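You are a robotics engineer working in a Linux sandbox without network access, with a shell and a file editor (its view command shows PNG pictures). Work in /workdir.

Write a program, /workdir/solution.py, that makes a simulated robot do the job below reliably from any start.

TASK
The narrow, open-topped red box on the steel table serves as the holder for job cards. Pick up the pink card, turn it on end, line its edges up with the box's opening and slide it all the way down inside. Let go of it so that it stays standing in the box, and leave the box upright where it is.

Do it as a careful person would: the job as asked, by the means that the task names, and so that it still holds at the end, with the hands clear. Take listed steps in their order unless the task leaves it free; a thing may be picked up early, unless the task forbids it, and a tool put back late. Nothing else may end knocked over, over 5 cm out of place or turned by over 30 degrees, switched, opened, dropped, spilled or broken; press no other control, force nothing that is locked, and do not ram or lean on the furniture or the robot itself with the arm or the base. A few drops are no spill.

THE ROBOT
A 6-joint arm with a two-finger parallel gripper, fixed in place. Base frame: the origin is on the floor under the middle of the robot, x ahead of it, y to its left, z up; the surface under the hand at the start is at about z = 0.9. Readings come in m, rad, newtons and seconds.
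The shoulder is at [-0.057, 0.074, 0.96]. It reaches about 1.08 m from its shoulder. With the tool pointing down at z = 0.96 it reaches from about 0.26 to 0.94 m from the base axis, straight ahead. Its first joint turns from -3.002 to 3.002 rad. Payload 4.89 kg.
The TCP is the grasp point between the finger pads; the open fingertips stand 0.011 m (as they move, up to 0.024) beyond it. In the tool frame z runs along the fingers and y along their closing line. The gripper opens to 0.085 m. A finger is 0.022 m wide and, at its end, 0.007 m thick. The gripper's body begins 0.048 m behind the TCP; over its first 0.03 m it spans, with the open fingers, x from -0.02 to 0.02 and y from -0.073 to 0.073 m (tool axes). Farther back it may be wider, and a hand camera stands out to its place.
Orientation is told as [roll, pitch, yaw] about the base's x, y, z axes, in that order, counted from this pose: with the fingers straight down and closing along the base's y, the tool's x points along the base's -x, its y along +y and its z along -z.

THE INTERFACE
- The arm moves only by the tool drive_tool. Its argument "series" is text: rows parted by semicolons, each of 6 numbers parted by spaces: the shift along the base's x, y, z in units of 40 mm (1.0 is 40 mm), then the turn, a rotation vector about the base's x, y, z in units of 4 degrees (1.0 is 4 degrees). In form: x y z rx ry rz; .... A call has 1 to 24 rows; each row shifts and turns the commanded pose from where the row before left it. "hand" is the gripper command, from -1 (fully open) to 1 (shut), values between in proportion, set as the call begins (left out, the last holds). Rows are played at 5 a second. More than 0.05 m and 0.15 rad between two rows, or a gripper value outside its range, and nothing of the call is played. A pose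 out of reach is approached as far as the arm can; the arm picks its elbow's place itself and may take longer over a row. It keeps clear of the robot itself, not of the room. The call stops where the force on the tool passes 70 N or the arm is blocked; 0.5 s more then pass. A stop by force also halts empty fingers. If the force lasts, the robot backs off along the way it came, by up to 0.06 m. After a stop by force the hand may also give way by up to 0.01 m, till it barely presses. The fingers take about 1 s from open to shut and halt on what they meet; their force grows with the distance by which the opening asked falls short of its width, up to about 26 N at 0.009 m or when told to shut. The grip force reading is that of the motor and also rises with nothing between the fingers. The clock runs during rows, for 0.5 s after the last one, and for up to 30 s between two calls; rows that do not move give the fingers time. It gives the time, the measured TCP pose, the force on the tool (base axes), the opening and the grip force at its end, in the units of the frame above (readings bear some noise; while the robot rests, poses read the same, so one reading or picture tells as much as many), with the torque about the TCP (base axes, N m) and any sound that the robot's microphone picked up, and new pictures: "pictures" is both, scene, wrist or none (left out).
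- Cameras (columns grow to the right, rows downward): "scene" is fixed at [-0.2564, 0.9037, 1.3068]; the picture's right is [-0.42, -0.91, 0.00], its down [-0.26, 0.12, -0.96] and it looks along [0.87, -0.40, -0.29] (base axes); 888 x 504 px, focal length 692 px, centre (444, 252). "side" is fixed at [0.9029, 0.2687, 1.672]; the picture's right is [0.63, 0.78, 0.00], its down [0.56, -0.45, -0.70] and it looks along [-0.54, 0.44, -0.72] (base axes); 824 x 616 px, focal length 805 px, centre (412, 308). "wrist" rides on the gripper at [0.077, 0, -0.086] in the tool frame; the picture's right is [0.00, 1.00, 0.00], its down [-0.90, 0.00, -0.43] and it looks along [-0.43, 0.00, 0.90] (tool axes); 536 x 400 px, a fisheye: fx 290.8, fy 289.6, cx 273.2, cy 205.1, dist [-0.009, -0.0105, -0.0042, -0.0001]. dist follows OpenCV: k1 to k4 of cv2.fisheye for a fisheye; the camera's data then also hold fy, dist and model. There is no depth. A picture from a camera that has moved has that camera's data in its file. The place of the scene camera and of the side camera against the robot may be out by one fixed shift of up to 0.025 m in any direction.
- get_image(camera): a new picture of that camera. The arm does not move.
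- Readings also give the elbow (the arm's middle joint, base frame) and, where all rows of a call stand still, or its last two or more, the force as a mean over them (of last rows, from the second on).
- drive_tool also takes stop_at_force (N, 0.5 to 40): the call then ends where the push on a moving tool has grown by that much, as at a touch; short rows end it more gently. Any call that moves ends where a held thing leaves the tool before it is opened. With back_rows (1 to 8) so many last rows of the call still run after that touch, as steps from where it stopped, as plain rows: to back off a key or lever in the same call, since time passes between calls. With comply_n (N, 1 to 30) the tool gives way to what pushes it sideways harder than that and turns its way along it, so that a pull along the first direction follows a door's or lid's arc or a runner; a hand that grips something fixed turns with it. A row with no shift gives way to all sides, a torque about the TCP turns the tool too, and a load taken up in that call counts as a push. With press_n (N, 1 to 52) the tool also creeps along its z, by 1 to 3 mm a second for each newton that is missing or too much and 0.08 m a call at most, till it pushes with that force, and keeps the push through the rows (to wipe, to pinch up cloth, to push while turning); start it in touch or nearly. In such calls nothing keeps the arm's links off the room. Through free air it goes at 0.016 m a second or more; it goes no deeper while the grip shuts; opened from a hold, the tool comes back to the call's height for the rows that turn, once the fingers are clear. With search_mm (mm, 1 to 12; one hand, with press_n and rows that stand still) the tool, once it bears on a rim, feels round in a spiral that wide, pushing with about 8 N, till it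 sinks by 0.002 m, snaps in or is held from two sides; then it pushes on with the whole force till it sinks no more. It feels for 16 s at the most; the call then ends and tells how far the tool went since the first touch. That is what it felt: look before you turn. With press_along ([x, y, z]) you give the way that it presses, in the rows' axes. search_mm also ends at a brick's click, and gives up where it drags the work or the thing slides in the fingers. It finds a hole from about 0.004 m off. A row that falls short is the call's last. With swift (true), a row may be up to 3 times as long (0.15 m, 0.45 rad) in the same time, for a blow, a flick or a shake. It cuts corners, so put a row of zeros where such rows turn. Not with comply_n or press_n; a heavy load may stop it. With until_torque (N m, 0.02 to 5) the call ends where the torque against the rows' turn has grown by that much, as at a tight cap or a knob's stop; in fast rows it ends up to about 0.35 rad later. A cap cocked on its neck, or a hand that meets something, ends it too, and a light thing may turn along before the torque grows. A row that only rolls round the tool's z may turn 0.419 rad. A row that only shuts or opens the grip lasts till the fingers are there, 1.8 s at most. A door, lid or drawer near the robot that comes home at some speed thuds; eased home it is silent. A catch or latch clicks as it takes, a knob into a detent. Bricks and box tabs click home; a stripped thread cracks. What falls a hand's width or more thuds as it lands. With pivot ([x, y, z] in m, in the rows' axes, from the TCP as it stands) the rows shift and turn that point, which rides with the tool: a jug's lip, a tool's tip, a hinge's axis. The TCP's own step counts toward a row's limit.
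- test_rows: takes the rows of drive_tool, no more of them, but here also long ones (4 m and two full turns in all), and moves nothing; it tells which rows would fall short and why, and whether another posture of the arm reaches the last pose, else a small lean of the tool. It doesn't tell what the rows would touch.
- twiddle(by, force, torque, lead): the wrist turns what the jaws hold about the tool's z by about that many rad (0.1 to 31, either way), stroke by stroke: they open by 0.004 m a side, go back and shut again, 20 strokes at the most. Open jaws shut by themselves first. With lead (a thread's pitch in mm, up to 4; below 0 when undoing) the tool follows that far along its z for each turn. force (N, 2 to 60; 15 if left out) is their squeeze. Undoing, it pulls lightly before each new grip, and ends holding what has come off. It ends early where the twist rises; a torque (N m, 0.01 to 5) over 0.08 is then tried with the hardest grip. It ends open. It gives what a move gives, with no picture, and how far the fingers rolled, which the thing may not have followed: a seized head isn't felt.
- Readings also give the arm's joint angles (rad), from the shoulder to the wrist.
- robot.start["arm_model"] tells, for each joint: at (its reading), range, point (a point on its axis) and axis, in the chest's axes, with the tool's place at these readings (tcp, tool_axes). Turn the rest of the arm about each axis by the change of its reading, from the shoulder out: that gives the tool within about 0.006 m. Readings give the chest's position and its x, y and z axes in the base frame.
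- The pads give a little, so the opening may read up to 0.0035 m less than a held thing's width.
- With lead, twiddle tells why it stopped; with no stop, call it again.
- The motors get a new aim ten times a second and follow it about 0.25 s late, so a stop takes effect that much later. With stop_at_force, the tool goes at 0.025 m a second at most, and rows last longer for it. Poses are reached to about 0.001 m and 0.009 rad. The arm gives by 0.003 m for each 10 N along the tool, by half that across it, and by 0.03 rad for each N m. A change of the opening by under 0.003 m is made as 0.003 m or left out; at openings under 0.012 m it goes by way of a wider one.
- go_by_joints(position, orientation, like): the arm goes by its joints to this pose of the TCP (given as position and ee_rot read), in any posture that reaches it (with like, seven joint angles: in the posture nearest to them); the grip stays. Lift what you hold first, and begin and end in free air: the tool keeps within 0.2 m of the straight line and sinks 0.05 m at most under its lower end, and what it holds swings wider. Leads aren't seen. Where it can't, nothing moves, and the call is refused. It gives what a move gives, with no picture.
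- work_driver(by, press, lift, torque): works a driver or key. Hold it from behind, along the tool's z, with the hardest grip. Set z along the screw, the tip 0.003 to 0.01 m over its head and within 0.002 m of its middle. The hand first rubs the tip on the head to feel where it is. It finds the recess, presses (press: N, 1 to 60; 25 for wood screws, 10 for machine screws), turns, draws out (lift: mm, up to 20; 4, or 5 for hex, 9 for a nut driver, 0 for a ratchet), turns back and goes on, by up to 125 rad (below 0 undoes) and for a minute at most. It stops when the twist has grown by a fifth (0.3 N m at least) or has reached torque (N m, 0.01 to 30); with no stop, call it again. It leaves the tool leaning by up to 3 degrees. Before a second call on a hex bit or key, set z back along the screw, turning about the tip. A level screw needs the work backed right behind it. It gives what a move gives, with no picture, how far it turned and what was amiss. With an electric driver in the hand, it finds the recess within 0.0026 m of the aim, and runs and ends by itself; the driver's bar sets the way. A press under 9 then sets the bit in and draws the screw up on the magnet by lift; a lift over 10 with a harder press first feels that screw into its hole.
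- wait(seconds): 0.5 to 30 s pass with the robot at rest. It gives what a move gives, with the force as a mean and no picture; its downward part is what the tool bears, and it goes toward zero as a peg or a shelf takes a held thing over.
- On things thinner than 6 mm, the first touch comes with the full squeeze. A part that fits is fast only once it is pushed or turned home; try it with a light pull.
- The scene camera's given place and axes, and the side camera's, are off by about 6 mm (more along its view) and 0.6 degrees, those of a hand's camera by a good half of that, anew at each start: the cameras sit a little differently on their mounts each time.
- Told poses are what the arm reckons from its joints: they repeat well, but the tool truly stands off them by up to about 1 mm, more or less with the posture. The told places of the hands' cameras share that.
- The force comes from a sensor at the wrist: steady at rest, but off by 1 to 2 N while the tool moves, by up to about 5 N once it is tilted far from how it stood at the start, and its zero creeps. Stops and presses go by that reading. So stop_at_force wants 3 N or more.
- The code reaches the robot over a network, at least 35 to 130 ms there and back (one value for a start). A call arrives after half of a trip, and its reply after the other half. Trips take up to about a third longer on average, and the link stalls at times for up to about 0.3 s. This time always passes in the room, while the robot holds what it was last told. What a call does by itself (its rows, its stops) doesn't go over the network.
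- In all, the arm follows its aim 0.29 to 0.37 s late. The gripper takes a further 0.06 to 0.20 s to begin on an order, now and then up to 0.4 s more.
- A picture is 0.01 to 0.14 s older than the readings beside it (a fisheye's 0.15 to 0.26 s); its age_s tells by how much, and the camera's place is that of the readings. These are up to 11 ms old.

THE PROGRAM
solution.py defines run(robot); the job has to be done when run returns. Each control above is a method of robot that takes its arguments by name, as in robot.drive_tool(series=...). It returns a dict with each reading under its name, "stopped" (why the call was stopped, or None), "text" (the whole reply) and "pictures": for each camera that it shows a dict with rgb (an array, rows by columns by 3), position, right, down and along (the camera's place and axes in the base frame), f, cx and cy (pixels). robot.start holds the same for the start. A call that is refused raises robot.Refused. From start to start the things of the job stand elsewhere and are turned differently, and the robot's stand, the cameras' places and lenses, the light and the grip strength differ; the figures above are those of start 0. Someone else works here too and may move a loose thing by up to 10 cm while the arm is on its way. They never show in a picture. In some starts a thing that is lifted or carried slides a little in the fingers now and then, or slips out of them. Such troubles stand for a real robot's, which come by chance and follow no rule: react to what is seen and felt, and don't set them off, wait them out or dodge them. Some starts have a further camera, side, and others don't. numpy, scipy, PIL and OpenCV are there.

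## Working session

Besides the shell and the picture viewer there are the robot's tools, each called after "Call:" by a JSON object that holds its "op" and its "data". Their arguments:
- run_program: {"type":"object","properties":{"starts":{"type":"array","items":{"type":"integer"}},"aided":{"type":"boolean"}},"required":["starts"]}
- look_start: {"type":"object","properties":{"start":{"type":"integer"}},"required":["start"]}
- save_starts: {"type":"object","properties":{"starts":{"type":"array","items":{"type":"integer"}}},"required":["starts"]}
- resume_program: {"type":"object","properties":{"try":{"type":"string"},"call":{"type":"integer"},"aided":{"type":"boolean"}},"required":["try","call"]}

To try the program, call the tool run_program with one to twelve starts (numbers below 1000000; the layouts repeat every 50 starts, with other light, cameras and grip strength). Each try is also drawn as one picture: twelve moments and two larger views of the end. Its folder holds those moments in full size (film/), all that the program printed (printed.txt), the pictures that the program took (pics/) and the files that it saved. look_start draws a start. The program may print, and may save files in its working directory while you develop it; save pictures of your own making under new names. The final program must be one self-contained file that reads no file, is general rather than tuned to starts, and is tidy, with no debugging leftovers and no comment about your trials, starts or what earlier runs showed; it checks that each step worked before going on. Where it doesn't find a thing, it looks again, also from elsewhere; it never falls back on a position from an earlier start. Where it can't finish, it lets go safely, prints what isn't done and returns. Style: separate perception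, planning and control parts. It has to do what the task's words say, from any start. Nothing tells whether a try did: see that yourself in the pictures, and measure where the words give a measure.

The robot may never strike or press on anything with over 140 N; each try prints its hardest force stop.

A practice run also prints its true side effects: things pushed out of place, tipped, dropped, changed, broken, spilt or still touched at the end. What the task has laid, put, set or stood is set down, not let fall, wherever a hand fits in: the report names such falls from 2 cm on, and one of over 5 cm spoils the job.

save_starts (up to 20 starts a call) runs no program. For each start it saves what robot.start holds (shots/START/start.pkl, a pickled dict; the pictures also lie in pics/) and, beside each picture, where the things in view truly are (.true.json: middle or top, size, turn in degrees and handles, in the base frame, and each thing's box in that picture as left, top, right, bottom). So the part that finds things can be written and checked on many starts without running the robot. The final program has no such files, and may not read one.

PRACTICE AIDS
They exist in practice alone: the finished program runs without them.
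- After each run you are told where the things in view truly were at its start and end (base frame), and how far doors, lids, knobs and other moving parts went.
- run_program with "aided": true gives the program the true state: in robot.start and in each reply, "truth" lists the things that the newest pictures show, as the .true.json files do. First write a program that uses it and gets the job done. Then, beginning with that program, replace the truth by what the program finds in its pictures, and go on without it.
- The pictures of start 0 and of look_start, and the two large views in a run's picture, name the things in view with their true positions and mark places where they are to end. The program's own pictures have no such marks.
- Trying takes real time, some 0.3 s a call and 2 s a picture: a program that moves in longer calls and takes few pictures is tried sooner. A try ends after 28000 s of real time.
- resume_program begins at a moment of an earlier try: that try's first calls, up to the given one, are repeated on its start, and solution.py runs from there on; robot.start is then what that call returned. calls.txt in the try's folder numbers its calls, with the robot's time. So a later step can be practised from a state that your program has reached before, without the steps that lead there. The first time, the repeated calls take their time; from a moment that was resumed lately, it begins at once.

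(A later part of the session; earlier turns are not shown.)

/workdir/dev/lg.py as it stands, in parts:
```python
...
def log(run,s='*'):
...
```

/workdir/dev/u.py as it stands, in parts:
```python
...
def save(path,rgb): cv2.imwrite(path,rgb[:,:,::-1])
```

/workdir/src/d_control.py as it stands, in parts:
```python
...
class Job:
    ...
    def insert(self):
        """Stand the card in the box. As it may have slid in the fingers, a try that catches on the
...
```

Call:
{"op": "run_program", "data": {"starts": [343,93,143,193,243,347,348,349], "aided": true}}

```text
start 343: the program ran to its end; ended at 269 s after 173 calls; force stops 0; side effects: none; picture: runs/054_start343/film.png
truly, at the start (base frame, m): job card middle [0.369, 0.815, 0.901], turned 138.0 degrees; tea box top [0.552, 0.865, 0.903], turned -13.0 degrees
truly, at the end (base frame, m): job card middle [0.554, 0.842, 0.963], turned -103.0 degrees; tea box top [0.552, 0.865, 0.903], turned -13.0 degrees; tea box middle [0.552, 0.865, 0.939], turned -13.0 degrees; type plate middle [0.6, 0.58, 0.902], turned 0.0 degrees
truly, parts that move: fixture power switch turns from 0 (shut) to 90 (open) degrees: 0 at the start, 0 to 0 on the way, 0 at the end; fixture test button slides from 0 (shut) to 5 (open) mm: -0 at the start, -0 to -0 on the way, -0 at the end; caliper slide slides from 0 (shut) to 140 (open) mm: 0 at the start, 0 to 0 on the way, 0 at the end
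Setback: a move was stopped (stopped in row 12: the held thing left the tool; the commanded pose is now the measured one).
Done: the card stands in the box, leaning by about 18 degrees.
END tilt 73 [0.902, 1.024]

start 93: the program ran to its end; ended at 307 s after 193 calls; force stops 0; side effects: none; picture: runs/054_start93/film.png
truly, at the start (base frame, m): job card middle [0.369, 0.815, 0.901], turned 138.0 degrees; tea box top [0.552, 0.865, 0.903], turned -13.0 degrees; caliper slide middle [0.501, 0.112, 0.923], slid to 0.0 (shut 0.0, open 0.14); steel setting plate middle [0.517, 0.178, 0.909], turned -4.0 degrees; vernier caliper middle [0.603, 0.159, 0.92], turned 29.0 degrees
truly, at the end (base frame, m): job card middle [0.534, 0.846, 0.965], turned -103.0 degrees; tea box top [0.552, 0.865, 0.903], turned -13.0 degrees; tea box middle [0.552, 0.865, 0.939], turned -13.0 degrees; type plate middle [0.6, 0.58, 0.902], turned 0.0 degrees
truly, parts that move: caliper slide slides from 0 (shut) to 140 (open) mm: 0 at the start, 0 to 0 on the way, 0 at the end; fixture power switch turns from 0 (shut) to 90 (open) degrees: 0 at the start, 0 to 0 on the way, 0 at the end; fixture test button slides from 0 (shut) to 5 (open) mm: -0 at the start, -0 to -0 on the way, -0 at the end
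Setback: a move was stopped (stopped in row 5: the held thing left the tool; the commanded pose is now the measured one).
Done: the card stands in the box, leaning by about 17 degrees.
END tilt 104 [0.903, 1.027]

start 143: the program ran to its end; ended at 158 s after 181 calls; force stops 0; side effects: none; picture: runs/054_start143/film.png
truly, at the start (base frame, m): job card middle [0.369, 0.815, 0.901], turned 138.0 degrees; tea box top [0.552, 0.865, 0.903], turned -13.0 degrees; type plate middle [0.6, 0.58, 0.902], turned 0.0 degrees; steel setting plate middle [0.517, 0.178, 0.909], turned -4.0 degrees; vernier caliper middle [0.603, 0.159, 0.92], turned 29.0 degrees; caliper slide middle [0.501, 0.112, 0.923], slid to 0.0 (shut 0.0, open 0.14)
truly, at the end (base frame, m): job card middle [0.369, 0.815, 0.901], turned 138.0 degrees; tea box top [0.552, 0.865, 0.903], turned -13.0 degrees; tea box middle [0.552, 0.865, 0.939], turned -13.0 degrees; type plate middle [0.6, 0.58, 0.902], turned 0.0 degrees
truly, parts that move: caliper slide slides from 0 (shut) to 140 (open) mm: 0 at the start, 0 to 0 on the way, 0 at the end
Setback: the card isn't where it was.
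Setback: the card isn't where it was.
Setback: the card isn't where it was.
Setback: the card isn't where it was.
Setback: the card isn't where it was.
Setback: the card isn't where it was.
Setback: the card isn't where it was.
Setback: the card isn't where it was.
Setback: the card isn't where it was.
Setback: the card isn't where it was.
Setback: the card isn't where it was.
Setback: the card isn't where it was.
Setback: the card isn't where it was.
Setback: the card isn't where it was.
Setback: the card isn't where it was.
Setback: the card isn't where it was.
Setback: the card isn't where it was.
Setback: the card isn't where it was.
Setback: the card isn't where it was.
Setback: the card isn't where it was.
Not done: the card isn't seen standing in the box.
END tilt 0 [0.9, 0.902]

start 193: the program ran to its end; ended at 165 s after 105 calls; force stops 0; side effects: none; picture: runs/054_start193/film.png
truly, at the start (base frame, m): job card middle [0.369, 0.815, 0.901], turned 138.0 degrees; tea box top [0.552, 0.865, 0.903], turned -13.0 degrees; steel setting plate middle [0.517, 0.178, 0.909], turned -4.0 degrees; caliper slide middle [0.501, 0.112, 0.923], slid to 0.0 (shut 0.0, open 0.14); vernier caliper middle [0.603, 0.159, 0.92], turned 29.0 degrees
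truly, at the end (base frame, m): job card middle [0.538, 0.844, 0.965], turned -103.0 degrees; tea box top [0.552, 0.865, 0.903], turned -13.0 degrees; tea box middle [0.552, 0.865, 0.939], turned -13.0 degrees; type plate middle [0.6, 0.58, 0.902], turned 0.0 degrees
truly, parts that move: caliper slide slides from 0 (shut) to 140 (open) mm: 0 at the start, 0 to 0 on the way, 0 at the end; fixture test button slides from 0 (shut) to 5 (open) mm: -0 at the start, -0 to -0 on the way, -0 at the end; fixture power switch turns from 0 (shut) to 90 (open) degrees: 0 at the start, 0 to 0 on the way, 0 at the end
Done: the card stands in the box, leaning by about 14 degrees.
END tilt 77 [0.903, 1.027]

start 243: the program ran to its end; ended at 222 s after 147 calls; force stops 0; side effects: none; picture: runs/054_start243/film.png
truly, at the start (base frame, m): job card middle [0.369, 0.815, 0.901], turned 138.0 degrees
truly, at the end (base frame, m): job card middle [0.538, 0.86, 0.954], turned -103.0 degrees; tea box middle [0.552, 0.865, 0.939], turned -13.0 degrees; type plate middle [0.6, 0.58, 0.902], turned 0.0 degrees
truly, parts that move: fixture power switch turns from 0 (shut) to 90 (open) degrees: 0 at the start, 0 to 0 on the way, 0 at the end; fixture test button slides from 0 (shut) to 5 (open) mm: -0 at the start, -0 to -0 on the way, -0 at the end
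Done: the card stands in the box, leaning by about 23 degrees.
END tilt 54 [0.902, 1.006]

start 347: the program ran to its end; ended at 225 s after 140 calls; force stops 0; side effects: none; picture: runs/054_start347/film.png
truly, at the start (base frame, m): job card middle [0.288, 0.52, 0.901], turned -24.0 degrees; tea box top [0.546, 0.656, 0.903], turned 173.0 degrees; steel setting plate middle [0.517, 0.034, 0.909], turned -4.0 degrees; vernier caliper middle [0.603, 0.015, 0.92], turned 29.0 degrees; caliper slide middle [0.501, -0.032, 0.923], slid to 0.0 (shut 0.0, open 0.14); type plate middle [0.6, 0.437, 0.902], turned 0.0 degrees
truly, at the end (base frame, m): job card middle [0.543, 0.632, 0.966], turned 83.0 degrees; tea box top [0.546, 0.656, 0.903], turned 173.0 degrees; tea box middle [0.546, 0.656, 0.939], turned 173.0 degrees; type plate middle [0.6, 0.437, 0.902], turned 0.0 degrees
truly, parts that move: caliper slide slides from 0 (shut) to 140 (open) mm: 0 at the start, 0 to 0 on the way, 0 at the end; fixture power switch turns from 0 (shut) to 90 (open) degrees: 0 at the start, 0 to 0 on the way, 0 at the end
Setback: the fingers didn't close on the card.
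Done: the card stands in the box, leaning by about 9 degrees.
END tilt 81 [0.903, 1.028]

start 348: the program ran to its end; ended at 149 s after 92 calls; force stops 0; side effects: none; picture: runs/054_start348/film.png
truly, at the start (base frame, m): job card middle [0.374, 0.292, 0.901], turned 67.0 degrees; tea box top [0.649, 0.795, 0.903], turned -115.0 degrees; steel setting plate middle [0.57, 0.027, 0.909], turned -4.0 degrees; caliper slide middle [0.554, -0.039, 0.923], slid to 0.0 (shut 0.0, open 0.14); vernier caliper middle [0.656, 0.008, 0.92], turned 29.0 degrees
truly, at the end (base frame, m): job card middle [0.629, 0.808, 0.966], turned -25.0 degrees; tea box top [0.649, 0.795, 0.903], turned -115.0 degrees; tea box middle [0.649, 0.795, 0.939], turned -115.0 degrees; type plate middle [0.653, 0.43, 0.902], turned 0.0 degrees; fixture power switch middle [0.995, 0.65, 1.024], turned to 0.0 degrees (shut 0.0, open 90.0)
truly, parts that move: caliper slide slides from 0 (shut) to 140 (open) mm: 0 at the start, 0 to 0 on the way, 0 at the end; fixture power switch turns from 0 (shut) to 90 (open) degrees: 0 at the start, 0 to 0 on the way, 0 at the end; fixture test button slides from 0 (shut) to 5 (open) mm: -0 at the start, -0 to -0 on the way, -0 at the end
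Done: the card stands in the box, leaning by about 13 degrees.
END tilt 100 [0.903, 1.028]

start 349: the program ran to its end; ended at 364 s after 224 calls; force stops 0; side effects: none; picture: runs/054_start349/film.png
truly, at the start (base frame, m): job card middle [0.45, 0.38, 0.901], turned -176.0 degrees; tea box top [0.63, 0.455, 0.903], turned -23.0 degrees; type plate middle [0.6, 0.26, 0.902], turned 0.0 degrees; steel setting plate middle [0.517, -0.142, 0.909], turned -4.0 degrees; vernier caliper middle [0.603, -0.161, 0.92], turned 29.0 degrees; caliper slide middle [0.501, -0.208, 0.923], slid to 0.0 (shut 0.0, open 0.14)
truly, at the end (base frame, m): job card middle [0.623, 0.432, 0.966], turned 67.0 degrees; tea box top [0.63, 0.455, 0.903], turned -23.0 degrees; tea box middle [0.63, 0.455, 0.939], turned -23.0 degrees; type plate middle [0.6, 0.26, 0.902], turned 0.0 degrees
truly, parts that move: caliper slide slides from 0 (shut) to 140 (open) mm: 0 at the start, 0 to 0 on the way, 0 at the end; arbor press lever turns from 0 (shut) to 85 (open) degrees: -0 at the start, -0 to -0 on the way, -0 at the end; arbor press ram slides from 0 (shut) to 42 (open) mm: -0 at the start, -0 to -0 on the way, -0 at the end; fixture power switch turns from 0 (shut) to 90 (open) degrees: 0 at the start, 0 to 0 on the way, 0 at the end
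Setback: a move was stopped (stopped in row 6: the held thing left the tool; the commanded pose is now the measured one).
Setback: a move was stopped (stopped in row 12: the held thing left the tool; the commanded pose is now the measured one).
Done: the card stands in the box, leaning by about 11 degrees.
END tilt 100 [0.903, 1.029]
```

```bash
cd /workdir && head -24 runs/054_start143/dev.txt | cut -c1-130; echo; awk '/>>>> lower/{f=1} f' runs/054_start243/dev.txt | sed 's/: the force.*//; s/TRUE job card//' | cut -c1-125; cat > /tmp/t4.py <<'E'
import sys; sys.path.insert(0,'/workdir/dev')
from lg import *
L,_=log(54,143); ims=[e['pic']['rgb'] for e in L if e['cam']=='wrist'][:3]
save('/tmp/a.png',np.hstack(ims))
E
python /tmp/t4.py
```

```text
      TRUE job card [0.369 0.815 0.901] yaw 138.0 tilt 0 [0.9, 0.902] 
      TRUE tea box [0.552 0.865 0.903] yaw -13.0 tilt None None 
> attempt
>> stand_card
>>> take_from_table
>>>> spot_things
    #2 picture wrist
    #3 picture side
    #4 picture scene
<<<< spot_things cpu 2.2 | card err 26.0 1.1 mm -0.0 deg | box err 6.7 14.9 mm -0.6 deg | edge -  | werr [0. 0. 0.]
>>>> survey
    #6 t9.1 rows24  [0.3476, 0.7562, 1.074] F [-1.5, -0.6, -0.1] w 0.0851 0.1  
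    #7 t10.9 rows5  [0.3118, 0.8089, 1.0599] F [-0.5, -0.4, -0.5] w 0.0851 0.1  
    #9 picture wrist
<<<< survey cpu 0.2 | card err 26.0 1.1 mm -0.0 deg | box err 6.7 14.9 mm -0.6 deg | edge -  | werr [0. 0. 0.]
<<< take_from_table cpu 2.4 | card err 26.0 1.1 mm -0.0 deg | box err 6.7 14.9 mm -0.6 deg | edge -  | werr [0. 0. 0.]
<< stand_card cpu 2.4 | card err 26.0 1.1 mm -0.0 deg | box err 6.7 14.9 mm -0.6 deg | edge -  | werr [0. 0. 0.]
< attempt cpu 2.4 | card err 26.0 1.1 mm -0.0 deg | box err 6.7 14.9 mm -0.6 deg | edge -  | werr [0. 0. 0.]
Setback: the card isn't where it was.
> put_back
< put_back cpu 0.0 | card err 26.0 1.1 mm -0.0 deg | box err 6.7 14.9 mm -0.6 deg | edge -  | werr [0. 0. 0.]
> clear_hand
>> let_go
    #10 t13.8 rows5  [0.312, 0.8091, 1.1001] F [-0.7, 0.0, -0.7] w 0.0851 0.0  

>>>> lower
    #130 t199.3 rows24 {'stop_at_force': 4.0} [0.5344, 0.8333, 1.0348] F [0.3, 0.9, -0.6] w 0.0026 32.8  
       [0.543 0.846 0.987] yaw -101.0 tilt 74 [0.925, 1.049] INHAND [-1.1  2.8  0.5] ext 0.123
    #131 t201.4 rows9 {'stop_at_force': 4.0} [0.5338, 0.833, 1.0133] F [0.1, 0.9, -0.4] w 0.0026 32.7 stopped in row 8
       [0.543 0.844 0.965] yaw -100.0 tilt 76 [0.903, 1.027] INHAND [-1.   1.6  0.6] ext 0.124
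       [0.542 0.844 0.965] yaw -100.0 tilt 76 [0.903, 1.027] INHAND [-1.1  2.4  0.2] ext 0.124
    #133 picture wrist
<<<< lower cpu 0.0 | card - | box err -1.0 1.9 mm -1.1 deg | edge 0.2560 2.44  | werr [-3.0765 -1.8147  0.202 ]
>>>> let_go
    #134 t205.0 rows6 {'hand': -0.06} [0.5337, 0.8331, 1.0133] F [0.4, 0.7, -1.1] w 0.0448 0.2  
       [0.541 0.844 0.964] yaw -103.0 tilt 75 [0.903, 1.026] 
    #135 t207.6 rows10  [0.4849, 0.8062, 1.089] F [0.1, 0.3, -1.3] w 0.0448 0.0  
<<<< let_go cpu 0.0 | card - | box err -1.0 1.9 mm -1.1 deg | edge 0.2560 2.44  | werr [-3.0765 -1.8147  0.202 ]
<<< insert cpu 0.7 | card - | box err -1.0 1.9 mm -1.1 deg | edge 0.2560 2.44  | werr [-3.0765 -1.8147  0.202 ]
>>>> inspect_box
    #137 t210.9 rows13  [0.4949, 0.7702, 1.1387] F [0.3, 1.1, 0.0] w 0.0448 0.1  
    #139 picture wrist
    #141 t216.3 rows18  [0.5762, 0.7302, 1.1189] F [-0.7, -0.1, 1.5] w 0.0448 0.0  
    #143 picture wrist
    #145 t221.1 rows15  [0.3694, 0.8393, 1.0666] F [-0.4, 0.5, -1.4] w 0.0448 0.0  
       [0.538 0.86  0.954] yaw -103.0 tilt 54 [0.902, 1.006] 
    #147 picture wrist
<<<< inspect_box cpu 0.9 | card err3 [  2.3 -11.4  16.7] tilt 67 | box err -0.3 1.0 mm -0.7 deg | edge 0.2560 2.44 depth 0.32
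<< stand_card cpu 28.0 | card err3 [  2.3 -11.4  16.7] tilt 67 | box err -0.3 1.0 mm -0.7 deg | edge 0.2560 2.44 depth 0.3200
< attempt cpu 28.0 | card err3 [  2.3 -11.4  16.7] tilt 67 | box err -0.3 1.0 mm -0.7 deg | edge 0.2560 2.44 depth 0.3200 | w
Done: the card stands in the box, leaning by about 23 degrees.
```

View /tmp/a.png

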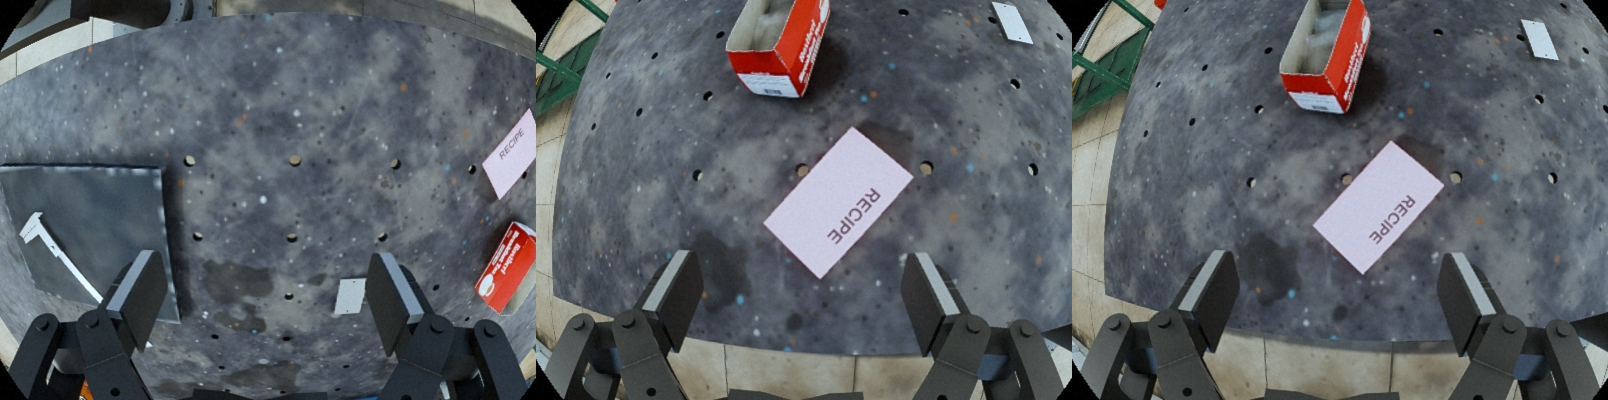

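```bash
cd /workdir && wc -l src/*.py && cat src/b_perception.py
```

```text
  121 src/a_geometry.py
  134 src/b2_perception.py
  411 src/b_perception.py
  618 src/c_planning.py
  555 src/d_control.py
 1839 total
# ======================================================================================
# Perception
# ======================================================================================

GLOW = 1.007    # the pale card looks this much larger on the dark table than it is


class View:
    """One picture with its camera model. For the wrist camera the hand is masked out."""

    def __init__(self, picture, shift=0.0, tool=None, opening=0.0):
        self.rgb = np.asarray(picture["rgb"], np.float32)
        axes = np.column_stack([picture["right"], picture["down"], picture["along"]])
        self.pose = Pose(np.asarray(picture["position"], float) + shift, axes)
        self.focal = np.array([picture["f"], picture.get("fy", picture["f"])])
        self.centre = np.array([picture["cx"], picture["cy"]]) - 0.5
        self.dist = picture.get("dist")
        self.usable = np.ones(self.rgb.shape[:2], np.float32)
        if tool is not None:
            self._mask_hand(tool, opening)

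    def project(self, points):
        """Pixels of the points, and whether they lie in the lens's field."""
        local = self.pose.to_local(points)
        radius = np.hypot(local[..., 0], local[..., 1]) + 1e-9
        angle = np.arctan2(radius, local[..., 2])
        if self.dist is None:
            bent = np.tan(np.minimum(angle, 1.4))
        else:
            bent = angle * np.polyval([*self.dist[::-1], 1.0], np.minimum(angle, 1.4) ** 2)
        return self.centre + self.focal * local[..., :2] * (bent / radius)[..., None], angle < 1.0

    def ray(self, pixel):
        """Direction of a pixel; the fisheye's small distortion is left out."""
        flat = (np.asarray(pixel, float) - self.centre) / self.focal
        radius = np.linalg.norm(flat) + 1e-9
        angle = np.arctan(radius) if self.dist is None else radius
        return self.pose.R @ np.append(flat / radius * np.sin(angle), np.cos(angle))

    def sample(self, points, image=None):
        """Values of the picture (or of a map made from it) at a 2-D array of points, and where
        they are seen."""
        pixels, in_field = self.project(points)
        pixels = pixels.astype(np.float32)
        values = cv2.remap(self.rgb if image is None else image, pixels, None, cv2.INTER_LINEAR)
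        return values, in_field & (cv2.remap(self.usable, pixels, None, cv2.INTER_LINEAR) > 0.99)

    def mask(self, points):
        """Leave out what lies behind the convex body that the points span."""
        pixels, _ = self.project(points)
        cv2.fillConvexPoly(self.usable, cv2.convexHull(pixels.astype(np.int32)), 0.0)

    def _mask_hand(self, tool, opening):
        """Leave out the fingers, their linkages and the palm."""
        inner, tip = opening / 2, fingertip_reach(opening)
        finger = lattice([-0.012, 0.012], [inner, inner + 0.016], [tip - 0.04, tip])
        linkage = np.vstack([
            lattice([-0.02, 0.02], [inner - 0.003, inner + 0.031], [tip - 0.042]),
            lattice([-0.02, 0.02], [0.005, 0.06], [-0.08])])
        palm = lattice([-0.025, 0.025], [0.0, 0.04], [-0.08, -0.05])
        for part, side in itertools.product((finger, linkage, palm), (1, -1)):
            self.mask(tool.to_base(part * [1, side, 1]))
        self.usable = cv2.erode(self.usable, np.ones((7, 7), np.uint8))


class Patch(NamedTuple):
    """A square raster on the x-y plane of a pose; columns run along x and rows along y."""
    plane: Pose
    half: float
    cell: float

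    @property
    def ticks(self):
        count = int(round(self.half / self.cell))
        return np.arange(-count, count + 1) * self.cell

    def points(self):
        x, y = np.meshgrid(self.ticks, self.ticks)
        return self.plane.to_base(np.stack([x, y, np.zeros_like(x)], -1))

    def read(self, raster, points):
        """Values of the raster at the points; zero off the patch."""
        cells = (self.plane.to_local(points) - self.ticks[0]) / self.cell
        return ndimage.map_coordinates(raster, [cells[..., 1], cells[..., 0]], order=0)


class Sighting(NamedTuple):
    pose: Pose
    support: float      # share of the visible outline that the picture bears out
    visible: float      # share of the outline in view
    scale: float        # seen size over true size


def ramp(values, low, high):
    return np.clip((values - low) / (high - low), 0.0, 1.0)


def magenta(rgb):
    """Above zero for pink, about zero for grey, white and beige."""
    logs = np.log(rgb + 8.0)
    return logs[..., 0] + logs[..., 2] - 2 * logs[..., 1]


def is_pink(rgb):
    """Pink under any usual light, or burnt out to white."""
    red, green, blue = np.moveaxis(rgb, -1, 0)
    tinted = (magenta(rgb) > 0.05) & (red > 1.02 * green) & (blue > 0.88 * green)
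    return (tinted & (red < 1.7 * green)) | (rgb.min(-1) > 240)


def paleness(rgb):
    """High for the card, low for the dark top and the red box."""
    return np.log(rgb[..., 1:].min(-1) + 20.0) + 2 * np.clip(magenta(rgb), -0.05, 0.15)


def redness(rgb):
    red, green, blue = np.moveaxis(rgb, -1, 0)
    strong = ramp((red - np.maximum(green, blue)) / (red + 15.0), 0.25, 0.5)
    not_orange = 1.0 - ramp((green - blue) / (red + 15.0), 0.16, 0.26)
    return (strong * not_orange).astype(np.float32)


def strongest_falls(profiles, offsets):
    """For each profile, the offset at which it falls fastest, and by how much it falls there."""
    fall = -ndimage.gaussian_filter1d(profiles, 1.5, axis=1, order=1, mode="nearest")
    peak = np.clip(fall.argmax(1), 1, len(offsets) - 2)
    before, at, after = (fall[np.arange(len(fall)), peak + k] for k in (-1, 0, 1))
    between = 0.5 * (after - before) / np.maximum(2 * at - before - after, 1e-6)
    step = offsets[1] - offsets[0]
    return offsets[peak] + np.clip(between, -1, 1) * step, 4 * at


def robust_solve(matrix, target, weights, tolerance):
    """Damped least squares that gives outliers little say."""
    solution = np.zeros(matrix.shape[1])
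    for width in (4, 2, 1, 1, 1):
        trust = weights / (1 + ((target - matrix @ solution) / (width * tolerance)) ** 2) ** 2
        normal = matrix.T @ (matrix * trust[:, None])
        normal += np.diag(1e-3 * np.diag(normal) + 1e-9)
        solution = np.linalg.solve(normal, matrix.T @ (trust * target))
    return solution


def fit_outline(view, pose, half, brightness, min_fall):
    """Slide, turn and scale a rectangle in its plane until it lies where brightness(colours)
    falls off outwards."""
    spots, normals = [], []
    for axis, side in itertools.product((0, 1), (1, -1)):
        normal, along = side * np.eye(3)[axis], np.eye(3)[1 - axis]
        for offset in np.arange(-half[1 - axis] + 0.006, half[1 - axis] - 0.005, 0.004):
            spots.append(normal * half[axis] + along * offset)
            normals.append(normal)
    spots, normals = np.array(spots), np.array(normals)
    matrix = np.column_stack([normals[:, :2], np.cross(spots, normals)[:, 2],
                              (spots * normals).sum(1)])
    pixel = np.linalg.norm(pose.p - view.pose.p) / view.focal[0]
    tolerance, scale = max(0.0012, 1.5 * pixel), 1.0
    for reach in (0.010, 0.007, 0.004, 0.004):
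        offsets = np.linspace(-1, 1, 25) * max(reach, 5 * pixel)
        colours, seen = view.sample(pose.to_base(
            scale * spots[:, None] + offsets[:, None] * normals[:, None]))
        seen = seen.all(1)
        places, falls = strongest_falls(brightness(colours), offsets)
        weights = seen * ramp(falls, 0.5 * min_fall, 2 * min_fall)
        step = robust_solve(matrix, places, weights, tolerance)
        pose = pose @ Pose.flat(*step[:3])
        scale = float(np.clip(scale + step[3], 0.8, 1.25))
    agree = seen & (falls > min_fall) & (np.abs(places - matrix @ step) < 1.5 * tolerance)
    return Sighting(pose, agree.sum() / max(seen.sum(), 1), seen.mean(), scale)


def fit_card(view, guess, visible=0.4):
    """Refine a guess of the card's pose; None if what is there isn't the card, or if less than the
    given share of its outline shows."""
    face = lattice(np.linspace(-0.05, 0.05, 11), np.linspace(-0.028, 0.028, 7), [0.0])[None]
    colours, seen = view.sample(guess.to_base(face))
    if seen.mean() < 0.3:
        return None
    colour = np.median(colours[seen], 0)

    def likeness(rgb):
        unlike = np.linalg.norm(rgb - colour, axis=-1) / np.linalg.norm(colour)
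        return -np.hypot(unlike, 0.5 * np.minimum(np.abs(magenta(rgb) - magenta(colour)), 0.2))

    found = fit_outline(view, guess, CARD_HALF, likeness, 0.025)
    colours, seen = view.sample(found.pose.to_base(face))
    plain = (likeness(colours)[seen] > -0.25).mean() if seen.any() else 0.0
    good = is_pink(colour) and plain > 0.7 and found.support > 0.8 and found.visible > visible
    return found if good and abs(found.scale - 1) < 0.15 else None


def find_card(view, plane, radius, angles=np.arange(0, np.pi, np.pi / 24)):
    """Search the given plane around its origin for a plain, pale pink patch of the card's size."""
    patch = Patch(plane, radius + 0.09, 0.004)
    colours, seen = view.sample(patch.points(), cv2.GaussianBlur(view.rgb, (0, 0), 0.8))
    if not seen.any():
        return None
    pale = paleness(colours)
    pale = np.where(seen, pale - np.percentile(pale[seen], 40), 0.0).astype(np.float32)

    def mean_over(image, region):
        return cv2.filter2D(image, -1, (region / region.sum()).astype(np.float32))

    kernel_points = Patch(Pose.flat(0, 0, 0), 0.09, patch.cell).points()
    scores = []
    for angle in angles:
        outside = (np.abs(kernel_points @ turn(UP, angle)) - CARD_HALF)[..., :2].max(-1)
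        face, ring = outside < -0.002, (outside > 0.002) & (outside < 0.014)
        mean = mean_over(pale, face)
        spread = np.sqrt(np.maximum(mean_over(pale ** 2, face) - mean ** 2, 0.0))
        scores.append(mean - mean_over(pale, ring) - 0.5 * spread)
    best, best_angle = np.max(scores, 0), angles[np.argmax(scores, 0)]
    x, y = np.meshgrid(patch.ticks, patch.ticks)
    best *= cv2.blur((is_pink(colours) & seen).astype(np.float32), (17, 17)) ** 2
    best[np.hypot(x, y) > radius] = 0.0
    for _ in range(10):
        at = np.unravel_index(best.argmax(), best.shape)
        if best[at] < 0.03:
            break
        found = fit_card(view, plane @ Pose.flat(x[at], y[at], best_angle[at]))
        if found:
            return found
        best[np.hypot(x - x[at], y - y[at]) < 0.03] = 0.0
    return None


def card_plane(point):
    """The plane of the upper face of a card that lies on the table."""
    return Pose.flat(point[0], point[1], 0.0, TABLE_Z + 2 * CARD_HALF[2])


def lying(face):
    """The pose of a lying card's middle, from that of its upper face."""
    return face.shifted(-CARD_HALF[2] * UP)


def box_walls():
    """Points on the box's outer walls: places, normals, areas and how red the print is there."""
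    places, normals, areas, reds = [], [], [], []
    heights = np.arange(0.005, RIM_HEIGHT, 0.0096)
    for axis, side, height in itertools.product((0, 1), (1, -1), heights):
        normal, along = side * np.eye(3)[axis], np.eye(3)[1 - axis]
        taper = ramp(height, 0.045, RIM_HEIGHT) * np.array([0.001, 0.005])
        half, count = BOX_HALF[:2] - taper, (6, 12)[axis]
        upper = height > 0.045
        for share in (np.arange(count) + 0.5) / count * 2 - 1:
            places.append(normal * half[axis] + along * share * half[1 - axis] + height * UP)
            normals.append(unit(normal + UP * upper * (0.03, 0.15)[axis]))
            areas.append(0.0096 * 2 * half[1 - axis] / count)
            reds.append(1.0 if upper else (0.25, 0.65)[axis])
    return np.array(places), np.array(normals), np.array(areas), np.array(reds)


BOX_WALLS = box_walls()


def mask_box(view, box):
    """Leave the box out of a wrist view."""
    view.mask(box.to_base(BOX_WALLS[0] * 1.07))


def box_scores(view, red, guesses):
    """For rows of (x, y, yaw): how much red the box would explain, and how much it should."""
    places, normals, areas, reds = BOX_WALLS
    turns = Rotation.from_rotvec(np.outer(guesses[:, 2], UP)).as_matrix()
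    origins = np.column_stack([guesses[:, :2], np.full(len(guesses), TABLE_Z)])
    points = np.einsum("gij,kj->gki", turns, places) + origins[:, None]
    to_camera = view.pose.p - points
    facing = (np.einsum("gij,kj->gki", turns, normals) * unit(to_camera)).sum(-1)
    values, seen = view.sample(points, red)
    weights = seen * areas * np.maximum(facing, 0) / (to_camera ** 2).sum(-1)
    return (weights * reds * (2 * values - reds)).sum(1), (weights * reds ** 2).sum(1)


def match_box(view, near, radius, angles=np.arange(0, np.pi, np.pi / 12)):
    """The box pose around a point that best explains the red in the picture, and how well."""
    red = cv2.GaussianBlur(redness(view.rgb), (0, 0), 1.0)
    span = np.arange(-radius, radius + 1e-6, 0.015)
    guesses = lattice(span + near[0], span + near[1], angles)
    leaders = guesses[np.argsort(-box_scores(view, red, guesses)[0])[:5]]
    for step in (0.006, 0.003, 0.003, 0.0015, 0.0015):
        moves = lattice(*[[-1, 0, 1]] * 3) * [step, step, 16 * step]
        guesses = leaders[:, None] + moves
        scores, expected = box_scores(view, red, guesses.reshape(-1, 3))
        leaders = guesses[np.arange(len(leaders)), scores.reshape(len(leaders), -1).argmax(1)]
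    best = scores.argmax()
    quality = scores[best] / (expected[best] + 1e-4)
    return Pose.flat(*guesses.reshape(-1, 3)[best], TABLE_Z), quality


def spot_boxes(view, reach=1.25):
    """Rough poses of red things on the table that look like the box, with a quality each."""
    blobs = cv2.morphologyEx((redness(view.rgb) * view.usable > 0.5).astype(np.uint8),
                             cv2.MORPH_CLOSE, np.ones((7, 7), np.uint8))
    _, _, stats, middles = cv2.connectedComponentsWithStats(blobs)
    found = []
    for (_, _, width, height, area), middle in zip(stats[1:], middles[1:]):
        ray = view.ray(middle)
        distance = (TABLE_Z + 0.05 - view.pose.p[2]) / min(ray[2], -1e-3)
        place, pixel = view.pose.p + distance * ray, distance / view.focal[0]
        sized = area * pixel ** 2 > 0.0007 and 0.05 < max(width, height) * pixel < 0.24
        if sized and np.hypot(*place[:2]) < reach:
            found.append(match_box(view, place, 0.075))
    return [(pose, quality) for pose, quality in found if quality > 0.55]


def fit_box(view, guess, support=0.8):
    """Refine a guess of the box's pose by its pale rim; None if the rim isn't there."""
    rim = fit_outline(view, guess.shifted(RIM_HEIGHT * UP), RIM_HALF,
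                      lambda rgb: np.log(rgb[..., 1] + 10.0), 0.08)
    good = rim.support > support and rim.visible > 0.6 and abs(rim.scale - 1) < 0.08
    return rim.pose.shifted(-RIM_HEIGHT * UP) if good else None


def find_box(view, near):
    """The box's pose from a close view: its red walls give a guess, its rim the fit."""
    guess, quality = match_box(view, near, 0.135)
    return fit_box(view, guess) if quality > 0.3 else None


def box_is_at(view, box):
    """Whether the box's red walls show about where they should; this works from very close, too."""
    return match_box(view, box.p, 0.0, [box.yaw])[1] > 0.5


def refit_box(views, guess):
    """The median of the box's poses in views where the card may hide some of its rim."""
    fits = [fit_box(view, guess, support=0.6) or find_box(view, guess.p) for view in views]
    fits = [guess.inverse() @ box.nearest_twin(guess) for box in fits if box]
    return guess @ Pose.flat(*np.median([[*fit.p[:2], fit.yaw] for fit in fits], 0)) if fits else guess


def pinkness(view):
    """How surely each pixel shows the card: pink, not red, and paler or pinker than the table."""
    rgb = cv2.GaussianBlur(view.rgb, (0, 0), 0.8)
    table = np.median(rgb[view.usable > 0], 0)
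    red, green, blue = np.moveaxis(np.log(rgb + 8.0), -1, 0)
    standing_out = magenta(rgb) - magenta(table) + 0.3 * (green - np.log(table[1] + 8.0))
    pink = np.minimum.reduce([ramp(magenta(rgb), 0.03, 0.11), ramp(standing_out, 0.13, 0.23),
                              ramp(green - red, -0.7, -0.55), ramp(blue - green, -0.1, -0.03)])
    return cv2.medianBlur(pink.astype(np.float32), 5)


def hidden_by_box(eye, box, points):
    """Whether the box's walls or its filling hide the points from the eye."""
    eye, points = box.to_local(eye), box.to_local(points)
    height = points[..., 2:]
    to_rim = (eye - points) * np.maximum((RIM_HEIGHT - height) / (eye[2] - height), 0)
    inside = [(np.abs(points + share * to_rim)[..., :2] < RIM_HALF + 0.002).all(-1)
              for share in (0.0, 0.33, 0.67, 1.0)]
    return np.any(inside, 0) & ~(np.all(inside, 0) & (height[..., 0] > FILL_HEIGHT))


def find_card_at_box(views, box):
    """The pose of a card that rests anyhow in, on or against the box, or None. It is the one whose
    visible part covers the most pink, and the least else, in all the views."""
    pinks, rng = [pinkness(view) for view in views], np.random.default_rng(0)
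    face = lattice(np.linspace(-1, 1, 13), np.linspace(-1, 1, 8), [0.0]) * (CARD_HALF - 0.001)

    def evidence(points):
        """For each view and point: +1 if it looks pink, -1 if not, 0 if it can't be seen."""
        samples = (view.sample(points, pink) for view, pink in zip(views, pinks))
        return np.array([(2 * values - 1) * (seen & ~hidden_by_box(view.pose.p, box, points))
                         for view, (values, seen) in zip(views, samples)])

    def cover(places, axes):
        """For each view and pose: the pink share of the card, weighted by how squarely it shows."""
        points = np.einsum("nij,kj->nki", axes, face) + places[:, None]
        facing = np.abs([(axes[..., 2] * unit(view.pose.p - places)).sum(1) for view in views])
        sunk = np.maximum(TABLE_Z - points[..., 2].min(1), 0)
        return facing[..., None] * evidence(points) - 10 * sunk[:, None]

    span = np.arange(-0.18, 0.1801, 0.006)
    cells = box.to_base(lattice(span, span, np.arange(0.003, 0.15, 0.006)).reshape(len(span), -1, 3))
    votes = evidence(cells)
    hull = np.vstack([box.p, cells[(votes.sum(0) > 1.5) & (votes.min(0) > -0.5)]])
    places, axes = rng.choice(hull, 3000), Rotation.random(3000, rng).as_matrix()
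    for k, (side, shift) in enumerate(lattice([1, -1], [-0.02, 0.0, 0.02])):
        places[k], axes[k] = card_in_box(box, 0.0, side, 0.14, (shift, 0.014), FLOOR_HEIGHT)
    leaders = np.argsort(-cover(places, axes).sum((0, 2)))[:24]
    places, axes = places[leaders], axes[leaders]
    for spread in np.geomspace(0.25, 0.015, 24):
        moves = spread * rng.normal(size=(2, len(places), 24, 3)) * (np.arange(24) > 0)[:, None]
        turns = Rotation.from_rotvec(moves[0].reshape(-1, 3)).as_matrix()
        places = (places[:, None] + 0.04 * moves[1]).reshape(-1, 3)
        axes = turns @ np.repeat(axes, 24, 0)
        scores = cover(places, axes).sum((0, 2)).reshape(-1, 24)
        best = (scores.argmax(1) + 24 * np.arange(len(scores)))[np.argsort(-scores.max(1))]
        best = best[:max(len(best) - 1, 4)]
        places, axes = places[best], axes[best]
    shown = cover(places[:1], axes[:1])
    good = shown.sum() > 0.12 * len(face) and shown.sum() > 0.7 * np.abs(shown).sum()
    return Pose(places[0], axes[0]) if good else None


def is_propped(box, card):
    """Whether the card is raised off the table, and close enough to the box to rest on it."""
    face = card.to_base(lattice(np.linspace(-1, 1, 13), np.linspace(-1, 1, 8), [0.0]) * CARD_HALF)
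    return card.p[2] > TABLE_Z + 0.012 and box_distance(face, box).min() < 0.02


def lean_of(card):
    """The angle between the card's length and the vertical."""
    return np.arccos(min(abs(card.R[2, 0]), 1.0))


def stands_in(box, card):
    """Whether the card stands on end with its lower edge down in the box."""
    down = -np.sign(card.R[2, 0])
    corners = box.to_local(card.to_base(lattice([down], [-1, 1], [0]) * CARD_HALF))
    return (np.abs(corners[:, :2]) < BOX_HALF[:2] + 0.002).all() and corners[:, 2].max() < 0.02
```

```bash
cd /workdir && cat dev/lg.py dev/ed.py build.sh; ls runs | tail -20
```

```text
import sys,glob,pickle; sys.path.insert(0,'/workdir/dev')
from u import *
from lib import *
def tool_of(st): return Pose(np.array(st['position']),Rotation.from_euler('xyz',st['ee_rot']).as_matrix()@TOOL_DOWN)
def starts(run): return sorted(int(d.split('start')[-1]) for d in glob.glob('/workdir/runs/%03d_*'%int(run)))
def log(run,s='*'):
    d=glob.glob('/workdir/runs/%03d_start%s'%(int(run),s))[0]
    L=pickle.load(open((glob.glob(d+'/log.pkl')+glob.glob(d+'/*/log.pkl'))[0],'rb'))
    for e in L['log']:
        e['pic']['rgb']=cv2.imdecode(e['pic']['rgb'],1); e['tool']=tool_of(e['state'])
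        e['job']={k:(None if v is None else Pose(*v)) for k,v in e['job'].items()}
        if e['cam']=='wrist':
            R=View(e['pic']).pose.R; e['view']=View(e['pic'],R@e['werr'],e['tool'],e['state']['gripper_width'])
        else: e['view']=View(e['pic'])
        e['T']={}
        for t in e['truth'] or []: e['T'][t['name']]=t
    return L['log'],L['start']
def tpose(t,z): return Pose.flat(*t.get('centre',t.get('top'))[:2],np.radians(t['yaw']),z)
def draw(im,view,pts,col=(0,255,0),sc=1):
    px,ok=view.project(np.asarray(pts))
    for p,o in zip(px.reshape(-1,2),ok.reshape(-1)):
        if o and abs(p).max()<5000: cv2.circle(im,(int(round(p[0]*sc*16)),int(round(p[1]*sc*16))),12,col,-1,cv2.LINE_AA,4)
def rect(P,half,n=12):
    c=np.array([[-1,-1,0],[1,-1,0],[1,1,0],[-1,1,0],[-1,-1,0]])*[half[0],half[1],0]
    return P.to_base(np.vstack([np.linspace(a,b,n) for a,b in zip(c,c[1:])]))
def sub(p,old,new,count=1):
    s=open(p).read(); assert old in s,(p,old[:60]); open(p,'w').write(s.replace(old,new,count))
def between(p,a,b,new):
    s=open(p).read(); i=s.index(a); j=s.index(b,i) if b else len(s); open(p,'w').write(s[:i]+new+s[j:])
A,B,B2,C,D=['/workdir/src/'+f for f in ('a_geometry.py','b_perception.py','b2_perception.py','c_planning.py','d_control.py')]
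H='/workdir/dev/hooks.py'
#!/bin/bash
cd /workdir
python3 - "$1" <<'P'
import sys
parts=[open('src/'+f).read().strip('\n') for f in ('a_geometry.py','b_perception.py','b2_perception.py','c_planning.py','d_control.py')]
s='\n\n\n'.join(parts)+'\n'
open('dev/lib.py','w').write(s)
open('solution.py','w').write(s+(open('dev/hooks.py').read() if sys.argv[1]!='final' else ''))
P
python3 -c "import ast;ast.parse(open('/workdir/solution.py').read())"
053_start335
053_start336
053_start337
053_start338
053_start339
053_start340
053_start341
053_start342
053_start343
053_start344
053_start345
053_start346
054_start143
054_start193
054_start243
054_start343
054_start347
054_start348
054_start349
054_start93
```

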